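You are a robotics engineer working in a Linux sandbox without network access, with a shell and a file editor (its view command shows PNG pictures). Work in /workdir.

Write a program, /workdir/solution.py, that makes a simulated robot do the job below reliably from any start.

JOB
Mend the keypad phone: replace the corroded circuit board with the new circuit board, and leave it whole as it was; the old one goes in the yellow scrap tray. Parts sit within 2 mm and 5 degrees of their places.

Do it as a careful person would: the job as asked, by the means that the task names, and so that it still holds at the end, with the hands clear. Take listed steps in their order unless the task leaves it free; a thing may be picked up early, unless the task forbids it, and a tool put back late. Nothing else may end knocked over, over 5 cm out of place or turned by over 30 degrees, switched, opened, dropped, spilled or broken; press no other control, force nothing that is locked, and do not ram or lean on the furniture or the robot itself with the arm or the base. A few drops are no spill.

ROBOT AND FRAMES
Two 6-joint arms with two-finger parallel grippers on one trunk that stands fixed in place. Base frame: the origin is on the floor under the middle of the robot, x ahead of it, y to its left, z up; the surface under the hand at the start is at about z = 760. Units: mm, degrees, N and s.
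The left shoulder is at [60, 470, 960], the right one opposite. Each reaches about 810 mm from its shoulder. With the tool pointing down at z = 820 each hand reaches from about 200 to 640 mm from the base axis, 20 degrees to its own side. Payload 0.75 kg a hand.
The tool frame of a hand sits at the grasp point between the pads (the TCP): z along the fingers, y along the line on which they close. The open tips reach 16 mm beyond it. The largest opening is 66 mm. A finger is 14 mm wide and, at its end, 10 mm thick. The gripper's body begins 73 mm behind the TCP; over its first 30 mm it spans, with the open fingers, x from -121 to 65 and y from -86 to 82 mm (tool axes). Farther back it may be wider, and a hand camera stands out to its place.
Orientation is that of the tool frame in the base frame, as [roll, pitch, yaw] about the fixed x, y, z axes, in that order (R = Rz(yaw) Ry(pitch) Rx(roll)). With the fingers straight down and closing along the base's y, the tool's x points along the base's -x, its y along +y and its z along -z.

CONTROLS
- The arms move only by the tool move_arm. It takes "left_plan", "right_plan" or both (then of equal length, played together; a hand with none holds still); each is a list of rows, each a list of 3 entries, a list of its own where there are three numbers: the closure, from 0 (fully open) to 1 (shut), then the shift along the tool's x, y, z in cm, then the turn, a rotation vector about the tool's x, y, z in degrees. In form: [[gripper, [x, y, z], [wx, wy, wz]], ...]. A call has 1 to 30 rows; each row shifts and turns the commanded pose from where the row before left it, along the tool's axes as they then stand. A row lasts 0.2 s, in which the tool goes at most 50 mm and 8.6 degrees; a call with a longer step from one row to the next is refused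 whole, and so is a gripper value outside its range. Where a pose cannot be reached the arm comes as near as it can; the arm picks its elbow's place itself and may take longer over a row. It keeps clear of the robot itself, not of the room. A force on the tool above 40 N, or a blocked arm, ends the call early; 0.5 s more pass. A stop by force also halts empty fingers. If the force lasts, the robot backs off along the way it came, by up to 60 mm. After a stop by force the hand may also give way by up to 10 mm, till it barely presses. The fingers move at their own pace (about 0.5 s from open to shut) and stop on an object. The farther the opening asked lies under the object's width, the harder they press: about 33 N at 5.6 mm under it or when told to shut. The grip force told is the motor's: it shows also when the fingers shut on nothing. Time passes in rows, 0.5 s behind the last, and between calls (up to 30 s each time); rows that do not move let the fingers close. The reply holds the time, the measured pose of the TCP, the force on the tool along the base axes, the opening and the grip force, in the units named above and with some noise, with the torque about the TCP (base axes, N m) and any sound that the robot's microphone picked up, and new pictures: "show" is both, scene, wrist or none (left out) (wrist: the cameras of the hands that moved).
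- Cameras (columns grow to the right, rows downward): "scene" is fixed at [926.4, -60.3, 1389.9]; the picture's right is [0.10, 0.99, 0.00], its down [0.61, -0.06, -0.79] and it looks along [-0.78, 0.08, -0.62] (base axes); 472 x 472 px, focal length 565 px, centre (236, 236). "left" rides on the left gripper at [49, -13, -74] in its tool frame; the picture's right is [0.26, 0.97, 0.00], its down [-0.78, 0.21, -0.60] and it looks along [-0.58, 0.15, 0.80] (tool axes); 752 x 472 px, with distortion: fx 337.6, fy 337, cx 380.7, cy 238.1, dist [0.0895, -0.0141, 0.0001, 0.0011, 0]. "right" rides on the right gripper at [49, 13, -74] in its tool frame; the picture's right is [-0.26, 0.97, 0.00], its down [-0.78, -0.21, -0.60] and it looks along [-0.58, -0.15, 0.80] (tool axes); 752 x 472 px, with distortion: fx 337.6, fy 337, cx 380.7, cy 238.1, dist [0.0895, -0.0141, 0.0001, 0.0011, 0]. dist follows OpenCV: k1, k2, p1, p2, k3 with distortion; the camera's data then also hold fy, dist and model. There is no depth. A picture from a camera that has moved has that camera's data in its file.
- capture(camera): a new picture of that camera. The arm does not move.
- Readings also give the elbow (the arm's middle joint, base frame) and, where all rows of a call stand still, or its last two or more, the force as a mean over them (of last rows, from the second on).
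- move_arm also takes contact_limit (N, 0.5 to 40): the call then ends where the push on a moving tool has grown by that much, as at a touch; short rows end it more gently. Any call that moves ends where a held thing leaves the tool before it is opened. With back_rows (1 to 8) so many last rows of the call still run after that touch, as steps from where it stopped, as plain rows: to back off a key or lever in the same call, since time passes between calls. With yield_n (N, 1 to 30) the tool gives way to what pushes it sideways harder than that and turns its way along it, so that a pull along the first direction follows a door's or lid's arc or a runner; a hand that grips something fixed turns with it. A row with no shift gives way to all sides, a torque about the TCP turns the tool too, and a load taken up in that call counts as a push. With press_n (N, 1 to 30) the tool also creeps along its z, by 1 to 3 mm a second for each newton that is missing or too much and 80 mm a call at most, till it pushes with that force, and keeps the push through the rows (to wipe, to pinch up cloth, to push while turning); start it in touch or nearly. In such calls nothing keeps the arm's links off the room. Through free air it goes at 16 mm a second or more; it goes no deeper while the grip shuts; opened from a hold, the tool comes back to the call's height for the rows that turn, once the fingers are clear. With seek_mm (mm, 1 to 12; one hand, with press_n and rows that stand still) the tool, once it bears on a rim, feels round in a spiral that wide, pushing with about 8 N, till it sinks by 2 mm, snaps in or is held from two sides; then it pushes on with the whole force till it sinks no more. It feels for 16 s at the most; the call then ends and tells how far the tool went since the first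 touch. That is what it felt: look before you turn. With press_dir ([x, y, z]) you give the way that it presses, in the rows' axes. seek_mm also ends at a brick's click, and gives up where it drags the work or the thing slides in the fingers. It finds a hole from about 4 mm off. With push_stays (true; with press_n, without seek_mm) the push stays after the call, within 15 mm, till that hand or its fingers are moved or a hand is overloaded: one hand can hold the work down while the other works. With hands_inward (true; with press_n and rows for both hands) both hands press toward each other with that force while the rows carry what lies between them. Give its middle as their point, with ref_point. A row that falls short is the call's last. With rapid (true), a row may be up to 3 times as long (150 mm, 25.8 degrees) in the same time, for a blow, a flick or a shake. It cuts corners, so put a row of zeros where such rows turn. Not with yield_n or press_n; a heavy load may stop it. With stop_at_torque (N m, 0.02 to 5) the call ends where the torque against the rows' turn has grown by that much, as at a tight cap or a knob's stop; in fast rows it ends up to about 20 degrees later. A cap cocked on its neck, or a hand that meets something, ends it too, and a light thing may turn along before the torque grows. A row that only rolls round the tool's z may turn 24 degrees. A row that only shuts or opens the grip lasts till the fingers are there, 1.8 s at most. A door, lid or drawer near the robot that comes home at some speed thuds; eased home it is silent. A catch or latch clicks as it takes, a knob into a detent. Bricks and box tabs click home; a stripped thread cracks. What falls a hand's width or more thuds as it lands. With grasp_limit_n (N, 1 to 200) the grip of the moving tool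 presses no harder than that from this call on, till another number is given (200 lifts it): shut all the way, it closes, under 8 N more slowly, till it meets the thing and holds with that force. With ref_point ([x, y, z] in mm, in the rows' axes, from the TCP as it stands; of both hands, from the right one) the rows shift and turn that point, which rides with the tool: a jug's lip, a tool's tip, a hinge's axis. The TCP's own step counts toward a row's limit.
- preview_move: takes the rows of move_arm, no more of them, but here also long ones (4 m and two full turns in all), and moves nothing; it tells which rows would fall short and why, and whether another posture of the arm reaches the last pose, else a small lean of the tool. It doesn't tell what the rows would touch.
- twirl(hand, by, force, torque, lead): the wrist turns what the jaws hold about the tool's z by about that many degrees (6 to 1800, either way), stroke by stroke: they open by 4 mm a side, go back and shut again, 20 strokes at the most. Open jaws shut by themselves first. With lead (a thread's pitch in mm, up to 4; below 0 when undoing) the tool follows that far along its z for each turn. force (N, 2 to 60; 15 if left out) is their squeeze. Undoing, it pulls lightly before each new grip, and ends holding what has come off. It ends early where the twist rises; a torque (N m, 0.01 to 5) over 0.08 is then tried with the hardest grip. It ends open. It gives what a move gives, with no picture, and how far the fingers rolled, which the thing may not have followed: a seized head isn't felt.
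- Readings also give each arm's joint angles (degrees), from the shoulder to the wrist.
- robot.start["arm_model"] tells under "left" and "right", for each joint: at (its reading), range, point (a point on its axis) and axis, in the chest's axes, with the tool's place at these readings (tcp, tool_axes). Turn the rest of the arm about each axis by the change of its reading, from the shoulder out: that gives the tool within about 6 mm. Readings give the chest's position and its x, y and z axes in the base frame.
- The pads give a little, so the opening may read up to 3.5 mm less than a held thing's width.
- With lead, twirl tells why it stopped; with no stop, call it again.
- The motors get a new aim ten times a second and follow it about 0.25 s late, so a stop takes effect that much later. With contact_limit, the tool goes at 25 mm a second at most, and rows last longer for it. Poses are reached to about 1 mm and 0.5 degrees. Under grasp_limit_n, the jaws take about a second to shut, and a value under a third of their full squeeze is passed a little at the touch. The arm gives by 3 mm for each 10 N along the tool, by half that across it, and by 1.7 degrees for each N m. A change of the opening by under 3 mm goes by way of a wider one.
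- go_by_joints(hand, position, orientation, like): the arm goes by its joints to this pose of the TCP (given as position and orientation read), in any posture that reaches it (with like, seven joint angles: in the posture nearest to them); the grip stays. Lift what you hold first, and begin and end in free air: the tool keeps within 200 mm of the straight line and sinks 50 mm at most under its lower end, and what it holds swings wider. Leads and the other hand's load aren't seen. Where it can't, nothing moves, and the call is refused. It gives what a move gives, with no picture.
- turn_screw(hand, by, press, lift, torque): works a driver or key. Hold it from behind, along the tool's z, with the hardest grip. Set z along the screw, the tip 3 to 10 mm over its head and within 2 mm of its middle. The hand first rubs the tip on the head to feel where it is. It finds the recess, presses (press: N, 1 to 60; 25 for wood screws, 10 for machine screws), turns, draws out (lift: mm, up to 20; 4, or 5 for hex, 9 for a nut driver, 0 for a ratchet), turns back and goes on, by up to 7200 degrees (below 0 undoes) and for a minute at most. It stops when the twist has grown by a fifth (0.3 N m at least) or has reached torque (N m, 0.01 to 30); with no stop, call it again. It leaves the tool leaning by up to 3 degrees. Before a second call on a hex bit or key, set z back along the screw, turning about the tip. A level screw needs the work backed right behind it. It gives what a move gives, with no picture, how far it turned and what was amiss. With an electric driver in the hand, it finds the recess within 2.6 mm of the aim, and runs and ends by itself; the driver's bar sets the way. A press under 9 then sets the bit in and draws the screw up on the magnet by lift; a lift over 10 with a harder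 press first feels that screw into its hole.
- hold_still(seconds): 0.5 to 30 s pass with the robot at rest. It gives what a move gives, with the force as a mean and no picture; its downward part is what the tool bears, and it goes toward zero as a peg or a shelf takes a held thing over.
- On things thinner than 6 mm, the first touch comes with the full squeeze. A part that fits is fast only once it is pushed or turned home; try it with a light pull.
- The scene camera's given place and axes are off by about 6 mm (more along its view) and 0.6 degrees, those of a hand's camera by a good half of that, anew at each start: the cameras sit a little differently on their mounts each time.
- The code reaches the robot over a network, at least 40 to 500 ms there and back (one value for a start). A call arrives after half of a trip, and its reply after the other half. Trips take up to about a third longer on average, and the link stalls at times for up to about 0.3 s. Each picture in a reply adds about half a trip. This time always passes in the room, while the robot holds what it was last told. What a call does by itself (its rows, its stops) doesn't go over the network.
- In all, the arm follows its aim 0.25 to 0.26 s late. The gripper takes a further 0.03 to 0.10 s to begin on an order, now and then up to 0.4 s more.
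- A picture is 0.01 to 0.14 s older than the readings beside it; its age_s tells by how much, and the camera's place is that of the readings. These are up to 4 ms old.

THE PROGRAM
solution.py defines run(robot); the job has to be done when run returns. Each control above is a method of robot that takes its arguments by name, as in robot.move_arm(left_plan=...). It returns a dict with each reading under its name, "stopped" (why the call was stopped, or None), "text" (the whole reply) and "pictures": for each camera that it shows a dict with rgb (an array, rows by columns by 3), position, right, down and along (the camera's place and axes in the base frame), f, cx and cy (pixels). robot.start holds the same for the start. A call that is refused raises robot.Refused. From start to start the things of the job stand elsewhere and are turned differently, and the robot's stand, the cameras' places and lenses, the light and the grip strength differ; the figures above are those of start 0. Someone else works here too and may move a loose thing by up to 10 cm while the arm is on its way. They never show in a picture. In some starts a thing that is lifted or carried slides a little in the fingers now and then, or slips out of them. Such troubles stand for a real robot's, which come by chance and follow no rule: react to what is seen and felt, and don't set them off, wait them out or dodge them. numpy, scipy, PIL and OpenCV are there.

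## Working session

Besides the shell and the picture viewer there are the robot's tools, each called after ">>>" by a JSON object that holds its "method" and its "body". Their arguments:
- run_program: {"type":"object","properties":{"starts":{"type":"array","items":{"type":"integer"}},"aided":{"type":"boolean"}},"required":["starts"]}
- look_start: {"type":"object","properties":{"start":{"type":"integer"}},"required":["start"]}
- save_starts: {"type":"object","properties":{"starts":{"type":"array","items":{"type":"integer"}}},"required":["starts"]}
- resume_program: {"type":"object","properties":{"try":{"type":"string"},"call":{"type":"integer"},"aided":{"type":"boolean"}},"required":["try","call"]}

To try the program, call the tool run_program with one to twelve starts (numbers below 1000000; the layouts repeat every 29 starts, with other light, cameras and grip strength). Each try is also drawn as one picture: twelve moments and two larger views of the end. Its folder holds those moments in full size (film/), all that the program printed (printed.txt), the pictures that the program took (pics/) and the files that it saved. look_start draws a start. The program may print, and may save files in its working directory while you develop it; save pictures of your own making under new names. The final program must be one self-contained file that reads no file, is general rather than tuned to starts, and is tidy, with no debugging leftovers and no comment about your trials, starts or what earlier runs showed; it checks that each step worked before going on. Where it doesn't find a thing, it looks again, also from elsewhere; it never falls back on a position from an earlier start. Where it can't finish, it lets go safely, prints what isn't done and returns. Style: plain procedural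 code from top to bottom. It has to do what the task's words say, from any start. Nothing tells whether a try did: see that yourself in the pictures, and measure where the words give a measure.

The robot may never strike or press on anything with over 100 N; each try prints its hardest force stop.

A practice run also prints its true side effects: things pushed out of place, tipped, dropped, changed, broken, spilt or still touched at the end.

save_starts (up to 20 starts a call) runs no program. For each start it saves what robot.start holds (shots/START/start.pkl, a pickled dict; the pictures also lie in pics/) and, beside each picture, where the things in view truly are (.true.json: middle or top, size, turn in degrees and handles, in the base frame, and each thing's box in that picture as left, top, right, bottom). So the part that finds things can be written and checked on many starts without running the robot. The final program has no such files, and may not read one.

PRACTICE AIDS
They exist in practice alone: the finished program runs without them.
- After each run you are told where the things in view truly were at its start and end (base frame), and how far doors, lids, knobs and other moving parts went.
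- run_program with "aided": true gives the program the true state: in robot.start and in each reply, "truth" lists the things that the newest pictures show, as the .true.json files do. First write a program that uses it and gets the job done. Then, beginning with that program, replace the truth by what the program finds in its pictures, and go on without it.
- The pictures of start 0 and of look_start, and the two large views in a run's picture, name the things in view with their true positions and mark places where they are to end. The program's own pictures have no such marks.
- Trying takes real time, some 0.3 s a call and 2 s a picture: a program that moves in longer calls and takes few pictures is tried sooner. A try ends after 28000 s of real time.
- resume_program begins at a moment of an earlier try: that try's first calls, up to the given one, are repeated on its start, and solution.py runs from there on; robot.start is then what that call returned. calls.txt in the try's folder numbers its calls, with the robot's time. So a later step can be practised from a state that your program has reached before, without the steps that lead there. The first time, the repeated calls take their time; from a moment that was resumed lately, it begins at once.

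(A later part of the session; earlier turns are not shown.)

```bash
cd /workdir; cat dev/p2_fit.py dev/p3_models.py dev/dbg.py
```

```text
# ---------------------------------------------------------------- fitting solids to a picture's edges

COLOURS = dict(table=(138, 88, 80), plate=(190, 190, 190), plate_side=(125, 120, 118), blue=(95, 118, 168),
               blue_side=(65, 78, 114), dark=(62, 60, 58), grey=(128, 128, 126), black=(25, 25, 28), green=(75, 155, 95),
               white=(238, 238, 234), steel=(185, 185, 188), sky=(120, 175, 235), yellow=(225, 185, 50),
               red=(242, 125, 112), mould=(175, 192, 155), hidden=(0, 0, 0))
PAINT = {name: k for k, name in enumerate(COLOURS)}
RGB = np.array(list(COLOURS.values()), float)
CHANNELS = np.array([[0.58, 0.58, 0.58], [1.6, -1.6, 0], [-0.9, -0.9, 1.8]])


def rect(x0, x1, y0, y1, radius=0.0):
    corners = [(x1 - radius, y0 + radius), (x1 - radius, y1 - radius), (x0 + radius, y1 - radius), (x0 + radius, y0 + radius)]
    if not radius:
        return np.array(corners, float)
    arcs = np.radians(90 * np.arange(-1, 3)[:, None] + np.linspace(0, 90, 5))
    return np.vstack([np.c_[x + radius * np.cos(a), y + radius * np.sin(a)] for (x, y), a in zip(corners, arcs)])


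def disc(x, y, radius):
    angles = np.arange(10) * np.pi / 5
    return np.c_[x + radius * np.cos(angles), y + radius * np.sin(angles)]


def edge(a, b, spacing=2.5):
    """Points along a line, each with the line's direction."""
    count = max(1, round(norm(b - a) / spacing))
    return np.c_[a + np.outer((np.arange(count) + 0.5) / count, b - a), np.tile((b - a) / norm(b - a), (count, 1))]


def prism(outline, z0, z1, top, side=None, edges=True):
    """A convex solid: its planes, their paints and points on its edges."""
    ends = np.roll(outline, -1, 0)
    normals = (ends - outline)[:, ::-1] * [1, -1] / norm(ends - outline, axis=1)[:, None]
    walls = np.c_[normals, np.zeros(len(outline)), (normals * outline).sum(1)]
    levels = [z1, z0] if z1 - z0 > 0.5 else [z1]
    points = np.vstack([edge(np.r_[a, z], np.r_[b, z]) for a, b in zip(outline, ends) for z in levels])
    return dict(planes=np.vstack([[0, 0, 1, z1], [0, 0, -1, -z0], walls]), edges=points if edges else points[:0],
                paints=np.array([PAINT[top]] + [PAINT[side or top]] * (len(outline) + 1)))


def fingers(gap, paint='hidden'):
    solids = []
    for side in (-1, 1):
        flip, out = np.array([1, side, 1]), np.array([0, gap / 2, 0])
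        tip = (np.array([[8, 0, 16.6], [8, 0.8, 16.6], [-2.15, 0.8, 16.6], [-2.15, 0, 16.6]]) + out) * flip
        root = (np.array([[17.4, 4.2, -29.7], [17.4, 21.2, -29.7], [-18.1, 21.2, -29.7], [-18.1, 4.2, -29.7]]) + out) * flip
        planes = np.unique(ConvexHull(np.vstack([tip, tip + 1.8 * (root - tip)])).equations.round(6), axis=0) * [1, 1, 1, -1]
        points = np.vstack([edge(tip[0], tip[3], 1.0), edge(tip[1], tip[1] + 0.8 * (root[1] - tip[1]), 1.4),
                            edge(tip[3], tip[3] + 1.2 * (root[3] - tip[3]), 1.4)])
        solids.append(dict(planes=planes, paints=np.full(len(planes), PAINT[paint]), edges=points))
    return solids


def project(pic, points):
    x, y = points[..., 0] / points[..., 2], points[..., 1] / points[..., 2]
    k1, k2, p1, p2, k3 = pic.get('dist', np.zeros(5))
    r2 = x * x + y * y
    radial = 1 + r2 * (k1 + r2 * (k2 + r2 * k3))
    u = pic['f'] * (x * radial + 2 * p1 * x * y + p2 * (r2 + 2 * x * x)) + pic['cx'] - 0.5
    v = pic.get('fy', pic['f']) * (y * radial + p1 * (r2 + 2 * y * y) + 2 * p2 * x * y) + pic['cy'] - 0.5
    return np.stack([u, v], -1)


def rays(pic, pixels):
    lens = np.array([[pic['f'], 0, pic['cx'] - 0.5], [0, pic.get('fy', pic['f']), pic['cy'] - 0.5], [0, 0, 1]])
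    flat = cv2.undistortPoints(np.asarray(pixels, float).reshape(-1, 1, 2), lens, np.array(pic.get('dist', np.zeros(5)), float))
    return np.c_[flat.reshape(-1, 2), np.ones(len(flat))]


def cast(bodies, directions):
    """Depth and paint of the first solid that each camera ray meets."""
    depth, paint = np.full(len(directions), 1e9), np.zeros(len(directions), int)
    for solids, seen in bodies:
        origin, local = inv(seen)[:3, 3], directions @ seen[:3, :3]
        for solid in solids:
            normals = solid['planes'][:, :3]
            rate = local @ normals.T
            rate[np.abs(rate) < 1e-9] = 1e-9
            reach = (solid['planes'][:, 3] - normals @ origin) / rate
            entry = np.where(rate < 0, reach, -1e9)
            near = entry.max(1)
            hit = (near < np.where(rate > 0, reach, 1e9).min(1)) & (near > 0) & (near < depth)
            depth[hit], paint[hit] = near[hit], solid['paints'][entry[hit].argmax(1)]
    return depth, paint


def visible_edges(pic, solids, seen, front, behind):
    """Edge points that show a change of colour: index, place, pixel, normal and that change."""
    edges = np.vstack([solid['edges'] for solid in solids])
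    points = apply(seen, edges[:, :3])
    index = np.flatnonzero((points[:, 2] > 15) & (norm(points[:, :2], axis=1) < 1.5 * points[:, 2]))
    pixels = project(pic, points[index])
    inside = ((pixels > 4) & (pixels < np.array(pic['rgb'].shape[1::-1]) - 5)).all(1)
    index, pixels = index[inside], pixels[inside]
    if len(index) == 0:
        return index, edges[index, :3], pixels, pixels, edges[index, :3]
    along = project(pic, points[index] + 0.1 * edges[index, 3:] @ seen[:3, :3].T) - pixels
    normals = along[:, ::-1] * [-1, 1] / (norm(along, axis=1)[:, None] + 1e-12)
    probes = np.vstack([pixels + gap * normals for gap in (-2.2, -0.3, 0.3, 2.2)])
    directions = rays(pic, probes)
    depth, paint = cast([(solids, seen), *front], directions)
    paint[depth > 1e8] = cast(behind, directions[depth > 1e8])[1]
    depth, paint = depth.reshape(4, -1), paint.reshape(4, -1)
    change, step = (RGB[paint[3]] - RGB[paint[0]]) @ CHANNELS.T, (RGB[paint[2]] - RGB[paint[1]]) @ CHANNELS.T
    part = (step * change).sum(1) / ((change ** 2).sum(1) + 1e-9)
    keep = (np.abs(depth[1:3].min(0) - points[index, 2]) < 1.5) & (paint != PAINT['hidden']).all(0) & (np.abs(part - 1) < 0.35)
    return index[keep], edges[index[keep], :3], pixels[keep], normals[keep], change[keep]


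def edge_strength(pic, pixels, normals, change, reach):
    """How strongly the picture changes in the expected way, in half pixels along each normal."""
    steps = np.arange(-reach - 3, reach + 3.01, 0.5)
    image, profile = pic['rgb'].astype(np.float32), 0
    for aside in (-1.5, 0, 1.5):
        at = (pixels[:, None] + steps[:, None] * normals[:, None] + aside * (normals[:, ::-1] * [1, -1])[:, None]).astype(np.float32)
        profile = profile + cv2.remap(image, at[..., 0], at[..., 1], cv2.INTER_LINEAR, borderMode=cv2.BORDER_REPLICATE) / 3
    gradient = 2 * gaussian_filter1d(profile @ CHANNELS.T, 1.6, axis=1, order=1)[:, 6:-6]
    strength = (gradient * (change / norm(change, axis=1)[:, None])[:, None]).sum(2).clip(0)
    return steps[6:-6], strength * (strength / (norm(gradient, axis=2) + 1e-6)) ** 2


def nearest_peaks(steps, strength, centre, width):
    peak = (strength >= maximum_filter1d(strength, 3, axis=1)) & (strength > 2.0)
    peak[:, [0, -1]] = False
    score = peak * np.sqrt(strength) * np.exp(-0.5 * ((steps - centre[:, None]) / width) ** 2)
    k = score.argmax(1).clip(1, len(steps) - 2)
    a, b, c = (strength[np.arange(len(k)), k + d] for d in (-1, 0, 1))
    return steps[k] + (0.25 * (a - c) / np.minimum(a - 2 * b + c, -1e-6)).clip(-0.5, 0.5), score.max(1) > 1e-3


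def fit(pic, solids, guess, spread, front=(), behind=(), pivot=np.eye(4), reaches=(24, 8, 4, 3)):
    """Fit a body's pose in the camera's frame; spread is the doubt of the guess along and about the pivot's axes."""
    random, seen, prior = np.random.default_rng(0), guess, np.array(spread, float) ** -2
    for reach in reaches:
        index, points, pixels, normals, change = visible_edges(pic, solids, seen, front, behind)
        if len(points) < 12:
            return dict(seen=guess, score=0.0)
        steps, strength = edge_strength(pic, pixels, normals, change, reach)
        nudged = [project(pic, apply(seen @ pivot @ pose(*d) @ inv(pivot), points)) for d in 0.01 * np.eye(6)]
        jac = 100 * ((np.array(nudged) - pixels) * normals).sum(2).T
        moved, step = unpose(inv(guess @ pivot) @ seen @ pivot), np.zeros(6)
        if reach > 5:
            ridges = strength.clip(0, 12) / 12 * (strength >= maximum_filter1d(strength, 5, axis=1))
            cloud = inv(np.diag(prior) + jac.T @ jac / len(jac) / (reach / 2) ** 2)
            for blur in np.geomspace(reach / 5, 1, 5):
                reward = np.pad((5 * blur * gaussian_filter1d(ridges, 2 * blur, axis=1)).clip(0, 1), ((0, 0), (1, 1)))
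                tries = random.multivariate_normal(step, cloud, 1200)
                cells = np.rint(2 * (tries @ jac.T + reach) + 1).astype(int).clip(0, len(steps) + 1)
                score = reward[np.arange(len(jac)), cells].mean(1) - 0.005 * (tries + moved) ** 2 @ prior
                best = tries[np.argsort(-score)[:30]]
                step, cloud = best.mean(0), 1.5 * np.cov(best.T) + 0.05 * cloud
        for width in (2.0, 1.5, 1.0, 1.0):
            found, ok = nearest_peaks(steps, strength, jac @ step, width)
            weight = ok * (1 - ((found - jac @ step) / (2 * width)) ** 2).clip(0) ** 2 / 4
            information = (jac.T * weight) @ jac + np.diag(prior)
            step = np.linalg.solve(information, (jac.T * weight) @ found - prior * moved)
        seen = seen @ pivot @ pose(*step) @ inv(pivot)
    good = ok & (np.abs(found - jac @ step) < 1.2)
    return dict(seen=seen,
                share=good.mean(),  #DBG
                dbg=dict(idx=index, P=points, uv=pixels + normals * found[:, None], nrm=normals, good=good, ok=ok, e=found - jac @ step),  #DBG
                score=good.sum() / (len(good) + 10))


def likeness(pic, thing, seen, front, behind):
    """How well the colours on and round a thing agree with the picture, and how much of it the picture shows."""
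    length, width, height = thing['size']
    xs, ys = np.linspace(-1, 1, 30) * (length / 2 + 10), np.linspace(-1, 1, 18) * (width / 2 + 10)
    points = apply(seen, np.stack(np.meshgrid(xs, ys, [height]), -1).reshape(-1, 3))
    points = points[(points[:, 2] > 15) & (norm(points[:, :2], axis=1) < 1.5 * points[:, 2])]
    pixels, directions = project(pic, points).round().astype(int), points / points[:, 2:]
    depth, paint = cast([(thing['solids'], seen), *front], directions)
    paint[depth > 1e8] = cast(behind, directions[depth > 1e8])[1]
    shown = ((pixels >= 0) & (pixels < pic['rgb'].shape[1::-1])).all(1) & (paint != PAINT['hidden'])
    if shown.sum() < 20:
        return 0.0, 0.0
    expected, found = RGB[paint[shown]] @ CHANNELS.T, pic['rgb'][pixels[shown, 1], pixels[shown, 0]] @ CHANNELS.T
    expected, found = expected - expected.mean(0), found - found.mean(0)
    return (expected * found).sum() / (norm(expected) * norm(found) + 1), shown.sum() / (len(xs) * len(ys))


def unfold(pic, camera, xs, ys, z, blind=()):
    """The picture laid out on a level plane (rows along x), and which cells it truly shows."""
    grid = np.stack(np.meshgrid(xs, ys, [z], indexing='ij'), -1)[:, :, 0]
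    points = apply(inv(camera), grid)
    known = norm(points[..., :2], axis=2) < 1.4 * points[..., 2]
    points[~known] = 0, 0, 1
    pixels = project(pic, points).astype(np.float32)
    known &= ((pixels > 1) & (pixels < np.array(pic['rgb'].shape[1::-1]) - 2)).all(2)
    known[known] = cast(blind, points[known] / points[known, 2:])[0] > 1e8
    image = cv2.remap(cv2.blur(pic['rgb'], (3, 3)), pixels[..., 0], pixels[..., 1], cv2.INTER_LINEAR)
    return image.astype(np.float32), cv2.erode(known.astype(np.uint8), np.ones((5, 5))) > 0


def likely_places(pic, camera, thing, foot, blind, near, radius, cell=2.5, count=4):
    """Places on a level plane where the picture is most like the thing seen from above."""
    extent = np.abs(np.vstack([solid['edges'] for solid in thing['solids']])).max(0)
    xs, ys = (np.arange(-int(side / cell + 4), int(side / cell + 4) + 1) * cell for side in extent[:2])
    grid = np.stack(np.meshgrid(xs / 1e4, ys / 1e4, [1.0], indexing='ij'), -1).reshape(-1, 3)
    paints = cast([(thing['solids'], pose(z=1e4, rx=180))], grid * [1, -1, 1])[1].reshape(len(xs), len(ys))
    pattern = cv2.GaussianBlur((RGB[paints] @ CHANNELS.T).astype(np.float32), (0, 0), 0.7)
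    xs, ys = np.arange(120, 740, cell), np.arange(-650, 650, cell)
    image, known = unfold(pic, camera, xs, ys, foot + extent[2] / 2, blind)
    if known.sum() < 500:
        return []
    left, top, columns, rows = cv2.boundingRect(known.astype(np.uint8))
    down, across = slice(max(top - 12, 0), top + rows + 12), slice(max(left - 12, 0), left + columns + 12)
    xs, ys, image, known = xs[down], ys[across], image[down, across], known[down, across]
    image[~known] = np.median(image[known], 0)
    image = (image @ CHANNELS.T).astype(np.float32)
    best, angle = np.zeros(known.shape), np.zeros(known.shape)
    size = int(norm(pattern.shape[:2])) // 2 * 2 + 1
    for yaw in range(0, 180, 10):
        turn = cv2.getRotationMatrix2D((pattern.shape[1] // 2, pattern.shape[0] // 2), yaw, 1)
        turn[:, 2] += size // 2 - np.array(pattern.shape[1::-1]) // 2
        kernel = cv2.warpAffine(pattern - pattern.mean((0, 1)), turn, (size, size))
        area = cv2.warpAffine(np.ones(pattern.shape[:2], np.float32), turn, (size, size))
        spread = cv2.filter2D((image ** 2).sum(2), -1, area) - (cv2.filter2D(image, -1, area) ** 2).sum(2) / area.sum()
        for half in (0, 180):
            match = sum(cv2.filter2D(image[..., k], -1, np.rot90(kernel[..., k], half // 90).copy()) for k in range(3))
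            score = match / norm(kernel) / np.sqrt(spread.clip(0) + 0.1 * norm(kernel) ** 2)
            angle[score > best], best = yaw + half, np.maximum(score, best)
    if near is not None:
        best *= np.hypot(xs[:, None] - near[0, 3], ys - near[1, 3]) < radius
    rows, columns = np.nonzero((best == maximum_filter(best, 13)) & (best > 0.35))
    order = np.argsort(-best[rows, columns])[:count]
    return [pose(xs[i], ys[j], foot, rz=angle[i, j]) for i, j in zip(rows[order], columns[order])]


# ---------------------------------------------------------------- the things (x along them, z up from their foot)

def board(paint, shield):
    outline = np.array([[54.1, -13], [54.1, 21.15], [-54.1, 21.15], [-54.1, -21.15], [45.9, -21.15]])
    solids = [prism(outline, 0, 1.5, paint), prism(disc(42.9, 0, 4), 1.5, 4, 'dark'),
              prism(rect(-27.65, -3.75, -20, 20), 1.5, 4.55, shield, paint), prism(rect(2.3, 32.15, -20, 20), 1.5, 4.55, shield, paint)]
    return dict(size=(108, 42, 5), seat=pose(0, 0, 26), grips=(-20, -12, 12, 20, 28), tips=-1.0, gap=48, solids=solids)


THINGS = {
    'holder': dict(size=(118, 52, 26), solids=[
        prism(rect(-74.7, 74.7, -47.6, 47.6), 0, 10.7, 'plate', 'plate_side'),
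        prism(rect(-58.75, 58.75, -25.7, 25.7, 7), 20.2, 25.05, 'blue', 'blue_side'),
        prism(rect(-49.8, 4.8, -19.2, 19.2), 25.05, 25.1, 'white'), prism(rect(9.7, 47.6, -18.2, 18.2), 25.05, 25.1, 'white'),
        *[prism(rect(x - 5.35, x + 5.35, -16.7, 16.7), 10.7, 22.2, 'dark') for x in (-64.45, 64.45)],
        *[prism(disc(x, y, 2.8), 22.2, 22.5, 'steel') for x in (-64.9, 64.9) for y in (-10, 10)]]),
    'tray': dict(size=(150, 85, 22), solids=[prism(rect(-75, 75, -42.7, 42.7, 8.4), 9, 22, 'yellow')], walls=[
        prism(rect(*sides), 0, 22, 'yellow') for sides in ((-75, -70, -43, 43), (70, 75, -43, 43), (-75, 75, -43, -38), (-75, 75, 38, 43))]),
    'rest': dict(size=(120, 64, 5), solids=[prism(rect(-60, 60, -32, 32), 0, 4, 'sky'), prism(rect(-45, 45, -13, 13), 4, 11, 'sky')]),
    'cover': dict(size=(119, 53, 8), seat=pose(0, 0, 34), grips=(-18, 0, 18), tips=2.4, gap=64,
                  presses=((0, 8.1), (-32, 8.1), (30, 8.1)), solids=[
        prism(rect(-59.5, 59.5, -26.4, 26.4, 7.3), 0, 8.1, 'blue', 'blue_side'), prism(rect(37.7, 47.3, -5, 5), 8.1, 8.15, 'black')]),
    'battery': dict(size=(62, 40, 7.5), seat=pose(-16.6, 0, 34), grips=(0,), tips=2.2, gap=50, solids=[
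        prism(rect(-30.8, 30.8, -19.8, 19.8), 0, 7.45, 'white'), prism(rect(21.9, 29.6, -19, 19), 7.45, 7.5, 'red')]),
    'frame': dict(size=(118, 52, 7), seat=pose(0, 0, 26.5), grips=(-18, 0, 18), tips=1.8, gap=63,
                  presses=((-2, 7), (-30, 7), (38, 11)), solids=[
        prism(rect(-59, 59, -25.65, 25.65, 7), 0, 7, 'grey'), prism(rect(24, 54, -23, 23), 7, 11, 'grey'),
        prism(rect(-37.4, -3.4, -14.9, 14.9), 7, 7.05, 'white'), prism(rect(2.25, 6.6, -18, 18), 7, 7.05, 'red')]),
    'old board': board('mould', 'mould'),
    'new board': board('green', 'white')}


def phone(parts):
    """The holder and the parts that are seated in it, as one thing."""
    solids, (length, width, height) = list(THINGS['holder']['solids']), THINGS['holder']['size']
    for name in parts:
        shift = THINGS[name]['seat'][:3, 3]
        height = max(height, shift[2] + THINGS[name]['size'][2])
        for solid in THINGS[name]['solids']:
            planes = solid['planes'] + np.outer(solid['planes'][:, :3] @ shift, [0, 0, 0, 1])
            solids.append(dict(solid, planes=planes, edges=solid['edges'] + np.r_[shift, 0, 0, 0]))
    return dict(size=(length, width, height), solids=solids)


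def corners(name, place, margin=0):
    x, y = np.array(THINGS[name]['size'][:2]) / 2 + margin
    return apply(place, np.c_[rect(-x, x, -y, y), np.zeros(4)])


import pickle, time
np.set_printoptions(precision=1, suppress=True, linewidth=200)
LOG, FITS, LINES, T0 = [], [], [], [0]
def say(*a):
    LINES.append(' '.join(str(x) for x in a))
def note(world, arm, tag, ref=None, part=None, extra='', **more):
    t, r = tool(arm), arm['reading']
    u = unpose((inv(ref) if ref is not None else np.eye(4)) @ (t @ inv(DOWN) if part is None else part))
    say('%3d %4.0f %s %-6s' % (len(LOG), r['time'], arm['hand'][0], tag), u.round(1) + 0, 'F', force(arm).round(0) + 0, 'o', opening(arm), (r['stopped'] or '')[:18], world.pop('last', ''), extra)
    LOG.append(dict(tag=tag, hand=arm['hand'], reading=r, tool=t, mount=arm['mount'].copy(), offset=arm['offset'].copy(), aim=arm['aim'].copy(), held=arm['held'], holds=arm['holds'],
                    fits=list(FITS), places=dict(world['places']), seated=list(world['seated']), **more))
    FITS.clear()
_take_reading = take_reading
def take_reading(arm, reading):
    for l in reading['text'].split('\n'):
        if 'heard' in l.lower(): say('   ', l, '%.0f' % reading['time'])
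    return _take_reading(arm, reading)
_print = print
def print(*a):
    say('!!!', *a); _print(*a)
def dump():
    pickle.dump(LOG, open('log.pkl', 'wb'))
    open('trace.txt', 'w').write('\n'.join(LINES) + '\n')
```

```bash
cd /workdir; cat dev/p4_see.py
```

```text
# ---------------------------------------------------------------- seeing

GRID_X, GRID_Y = np.arange(150, 700, 2.5), np.arange(-650, 650, 2.5)
UNSEEN, FREE, TAKEN = 0, 1, 2


def seat_of(world, name):
    return world['places']['holder'] @ THINGS[name]['seat']


def place_of(world, name):
    if name in world['seated'] and 'holder' in world['places']:
        return seat_of(world, name)
    return world['places'].get(name)


def hand_view(arm):
    """The hand camera's newest picture, its pose, and the things that ride in front of it."""
    riders = {'fingers': (fingers(opening(arm)), inv(arm['mount']))}
    if arm['holds']:
        riders[arm['holds']] = THINGS[arm['holds']]['solids'], inv(arm['mount']) @ arm['held']
    return arm['reading']['pictures'][arm['hand']], tool(arm) @ arm['mount'], riders


def scene_view(world):
    pic = world['robot'].capture(camera='scene')['pictures']['scene']
    u, _, vt = np.linalg.svd(np.c_[pic['right'], pic['down'], pic['along']])
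    eye = pose(*pic['position'])
    eye[:3, :3] = u @ vt
    return pic, eye, {}


def calibrate(arm):
    """Measure how the camera sits on the hand, from the outlines of the fingers."""
    nominal, found = MOUNT[arm['hand']], []
    for gap in (44, 54, OPEN):
        pic = set_grip(arm, gap, show=True)['pictures'][arm['hand']]
        fits = [fit(pic, fingers(opening(arm), 'dark'), inv(nominal @ pose(z=depth)), (2.5, 2.5, 4, 0.3, 0.3, 0.3),
                    pivot=nominal, reaches=(30, 10, 4, 3)) for depth in (-8, 0, 8)]
        found.append(unpose(inv(max(fits, key=lambda f: f['score'])['seen'] @ nominal)))
    arm['mount'] = nominal @ pose(*np.median(found, 0))
    say('mount', arm['hand'], np.median(found, 0), np.ptp(found, axis=0)[:3])  #DBG


def surroundings(world, name, view):
    """A thing's model, the bodies that may hide it and those that may lie behind it."""
    _, eye, riders = view
    front, behind = [body for other, body in riders.items() if other != name], []
    for other in THINGS:
        if other != name and place_of(world, other) is not None and not (name == 'holder' and other in world['seated']):
            covers = 'seat' in THINGS[other] and 'seat' not in THINGS[name]
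            (front if covers else behind).append((THINGS[other]['solids'], inv(eye) @ place_of(world, other)))
    return phone(world['seated']) if name == 'holder' else THINGS[name], front, behind


def fit_near(world, name, view, place, wide):
    """Fit a thing near a place: its pose, how well edges and colours agree, and a merit for comparing places."""
    pic, eye, _ = view
    thing, front, behind = surroundings(world, name, view)
    seen = inv(eye) @ place
    far = np.clip(12 * pic['f'] / norm(seen[:3, 3]), 8, 40).round()
    lean = 8 if 'seat' in thing else 4
    spread, reaches = ((7, 7, 9, lean, lean, 6), (far, max(far // 3, 6), 4, 3)) if wide else ((2, 2, 2, 1, 1, 1), (10, 4, 3))
    found = fit(pic, thing['solids'], seen, spread, front, behind, reaches=reaches)
    alike, shown = likeness(pic, thing, found['seen'], front, behind)
    place = eye @ found['seen']
    merit = (found['score'] + 0.3 * alike - 0.003 * slope(place) - 0.5 * max(0.6 - shown, 0)
             - 0.01 * max(TABLE - 10 - place[2, 3], 0))
    return dict(found, place=place, alike=alike, merit=merit)


def spot(world, name, view, guess, afresh=False):
    """The pose in which a picture shows a thing near a guess, or None; afresh, it may also lie end for end."""
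    fits = [] if afresh else [fit_near(world, name, view, guess, False)]
    if afresh or fits[0]['score'] < 0.82:
        fits.append(fit_near(world, name, view, guess, True))
    if afresh:
        turned = fit_near(world, name, view, guess @ pose(rz=180), True)
        fits = [turned] if turned['score'] > fits[0]['score'] + 0.02 else fits
        fits.append(fit_near(world, name, view, fits[0]['place'], True))
    best = max(fits, key=lambda f: f['score'])
    world['last'] = world.get('last', '') + ' %s %.2f/%.2f' % (name[:3], best['score'], best['alike'])  #DBG
    FITS.append((name, best))  #DBG
    return best['place'] if best['score'] > 0.58 and best['alike'] > 0.3 else None


def search(world, name, view, near=None):
    """The most likely pose of a thing anywhere in a picture, with its merit."""
    pic, eye, _ = view
    thing, front, _ = surroundings(world, name, view)
    others = [place for other, place in world['places'].items() if other != name]
    guesses = likely_places(pic, eye, thing, TABLE + 4 * ('seat' in thing), front, near, 160)
    if 'seat' in thing:
        guesses += likely_places(pic, eye, thing, TABLE + 28, front, world['places']['holder'], 70, count=2)
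    best = dict(merit=0.0, place=None)
    for guess, turn in product(guesses, (0, 180)):
        found = fit_near(world, name, view, guess @ pose(rz=turn), True)
        found['merit'] -= 0.15 * any(apart(found['place'], other) < 35 for other in others)
        found['merit'] -= 0.08 * sum(missed == name and apart(found['place'], place) < 15 for missed, place in world['missed'])
        best = max(best, found, key=lambda f: f['merit'])
    world['last'] = world.get('last', '') + ' %s m%.2f %.2f/%.2f' % (name[:3], best['merit'], best.get('score', 0), best.get('alike', 0))  #DBG
    FITS.append((name, best))  #DBG
    return best


def locate(world, arm, name, afresh):
    """The pose in which the hand camera shows a thing at its last place or, afresh, round it; else None."""
    guess, view = world['places'][name], hand_view(arm)
    found = spot(world, name, view, guess, afresh)
    if found is None and afresh:
        best = search(world, name, view, near=guess)
        found = best['place'] if best['merit'] > 0.9 else None
    return found


def lose(world, name):
    """Give up a thing's place, so that it is looked for anew."""
    world['missed'].append((name, world['places'].pop(name)))
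    world['lost'].setdefault(name, world['missed'][-1][1])
    raise Trouble('the %s is not where it was' % name)


def sight_holder(world, arm, afresh=False):
    """Correct the arm's readings by what its camera sees of the holder."""
    holder, found = world['places']['holder'], locate(world, arm, 'holder', afresh)
    if found is None and afresh:
        lose(world, 'holder')
    if found is None:
        raise Trouble('the holder is not seen')
    if arm['offset'].any() and apart(found, holder) > 25:
        world['places']['holder'] = level(found, TABLE)
        raise Trouble('the holder has moved')
    if abs(heading(inv(holder) @ found)) > 90:
        holder = world['places']['holder'] = holder @ pose(rz=180)
    q = inverse(arm, holder @ inv(found) @ tool(arm), arm['q'] + arm['offset'], least_bend=3)
    if q is None or np.abs(q - arm['q']).max() > 20:
        raise Trouble('the view of the holder does not agree with the arm')
    arm['offset'] = q - arm['q']


def watch(world, arm, name, afresh=False):
    """Measure a loose thing anew in the hand camera's picture; give how far it is from where it was thought."""
    guess, found = world['places'][name], locate(world, arm, name, afresh)
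    if found is None:
        lose(world, name)
    world['places'][name] = found
    world['lost'].pop(name, None)
    return norm(found[:3, 3] - guess[:3, 3])


def is_holding(arm):
    return arm['holds'] is not None and -9 < opening(arm) - THINGS[arm['holds']]['size'][1] < 2


def watch_held(world, arm):
    """Check that the part is still between the fingers, and measure how it sits there."""
    name = arm['holds']
    found = spot(world, name, hand_view(arm), tool(arm) @ arm['held']) if is_holding(arm) else None
    if found is None:
        raise Trouble('the %s has slipped' % name)
    arm['held'] = inv(tool(arm)) @ found


def look_for_rest(world, view):
    """Note the rest if a picture shows it by the new board."""
    if 'rest' not in world['places']:
        best = search(world, 'rest', view, near=world['places']['new board'])
        if best['merit'] > 0.85:
            world['places']['rest'] = standing(best['place'], view[1])


def observe(world, arm, name, afresh=False):
    """Update all that matters for handling a part; give how far the part is from where it was thought."""
    places = world['places']
    if name in world['seated']:
        sight_holder(world, arm, afresh)
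        return 0.0
    change = watch(world, arm, name, afresh)
    if afresh and name == 'new board':
        look_for_rest(world, hand_view(arm))
    for other in ('rest', 'tray') if afresh else ():
        if other in places and apart(places[other], places[name]) < 110:
            found = spot(world, other, hand_view(arm), places[other], True)
            if found is not None:
                places[other] = found
                watch(world, arm, name)
    return change


def map_ground(world, view):
    """Mark where a picture shows bare table and where something else."""
    pic, eye, riders = view
    image, known = unfold(pic, eye, GRID_X, GRID_Y, TABLE, riders.values())
    tint = image @ CHANNELS[1:].T / (image.sum(2, keepdims=True) + 30)
    usual = np.median(tint[known & (GRID_X[:, None] > 300)], 0)
    along, across = tint @ usual / (usual @ usual), tint @ (usual[::-1] * [1, -1]) / (usual @ usual)
    bare = (along > 0.22) & (np.abs(across) < 0.05 + 0.13 * along)
    bare = cv2.morphologyEx(bare.astype(np.uint8), cv2.MORPH_CLOSE, np.ones((2, 2))) > 0
    known &= np.hypot(GRID_X[:, None] - eye[0, 3], GRID_Y - eye[1, 3]) < 1.3 * (eye[2, 3] - TABLE)
    world['ground'][known] = np.where(bare, FREE, TAKEN)[known]


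def rest_arm(arm):
    travel(arm, pose(290, 330 * arm['side'], TABLE + 260) @ DOWN, 150)


def facing(arm, point, offset, limit):
    """A pose at an offset over a point, turned away from the shoulder and leaning about the point as far as the reach needs."""
    way = point[:2] - arm['points'][1, :2]
    for lean in range(0, limit, 3):
        goal = pose(*point, rz=np.degrees(np.arctan2(way[1], way[0]))) @ pose(ry=-lean) @ offset @ DOWN
        if reach(arm, goal) < 580:
            break
    return goal


def view_from_above(arm, point, height):
    arm['grip'] = 0.0
    travel(arm, pulled_in(arm, facing(arm, np.r_[point, TABLE], pose(-15 - 0.17 * height, 0, height), 22)), 110, show=True)
    return hand_view(arm)


def use(world, arm):
    """Clear the way for an arm, and let it take its bearings from the holder the first time."""
    if world['busy'] is not arm and world['busy'] is not None:
        rest_arm(world['busy'])
    world['busy'] = arm
    if 'holder' not in world['places'] or arm['offset'].any():
        return
    for heights in (170, 240, 130, 200), (110, 140):
        for height in heights:
            view_from_above(arm, world['places']['holder'][:2, 3], height)
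            if locate(world, arm, 'holder', True) is not None:
                break
            note(world, arm, 'unseen')  #DBG
        sight_holder(world, arm, afresh=True)
        note(world, arm, 'adjust', extra=arm['offset'])  #DBG


def arm_for(world, point):
    """The arm at work if the point is within its reach, else the nearer one."""
    arm = world['busy']
    if arm is None or norm(point - arm['points'][1, :2]) > 615:
        arm = world['arms']['left' if point[1] > 0 else 'right']
    use(world, arm)
    return arm


def survey(world, arm, point):
    use(world, arm)
    view = view_from_above(arm, point, 240)
    map_ground(world, view)
    note(world, arm, 'survey', ground=world['ground'].copy())  #DBG
    return view


def standing(place, eye):
    """A pose set upright on the table, moved there along the line of sight."""
    sight = place[:3, 3] - eye[:3, 3]
    return level(shifted(place, *sight * (TABLE - place[2, 3]) / sight[2]), TABLE)


def find(world, name):
    """Look for a thing round its last place, with the scene camera and all over the table; ask less of it with each view."""
    last = world['lost'].get(name)
    middle = world['places'].get('holder', pose(400)) if last is None else last
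    tour = sorted((pose(x, y) for x in (350, 490) for y in (170, 340, 0, -170, -340)), key=lambda place: apart(place, middle))
    stops = [(None, None)] + [(place, None) for place in tour]
    if last is not None:
        stops[:0] = [(last, last), (None, last)] + [(shifted(last, *way), last) for way in ((-90, 0), (70, 0), (0, 110), (0, -110))]
    best = dict(merit=0.0)
    for count, (over, near) in enumerate(stops):
        if over is None:
            view = scene_view(world)
        else:
            point = np.array([np.clip(over[0, 3], 280, 620), over[1, 3]])
            view = survey(world, arm_for(world, point), point)
        found = search(world, name, view, near)
        say('find', name, over is not None and point, world.pop('last'), None if found['place'] is None else unpose(found['place']))  #DBG
        if found['merit'] > max(best['merit'], 0.55):
            best = found if 'seat' in THINGS[name] else dict(found, place=standing(found['place'], view[1]))
            if over is None or apart(over, best['place']) > 50:
                stops.insert(count + 1, (best['place'], best['place']))
        if best['merit'] > max(1.0 - 0.04 * count, 0.8):
            world['places'][name] = best['place']
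            return
    raise Trouble('the %s is not found' % name)


def find_all(world, names):
    for name in names:
        if name not in world['seated'] and name not in world['places']:
            find(world, name)
```

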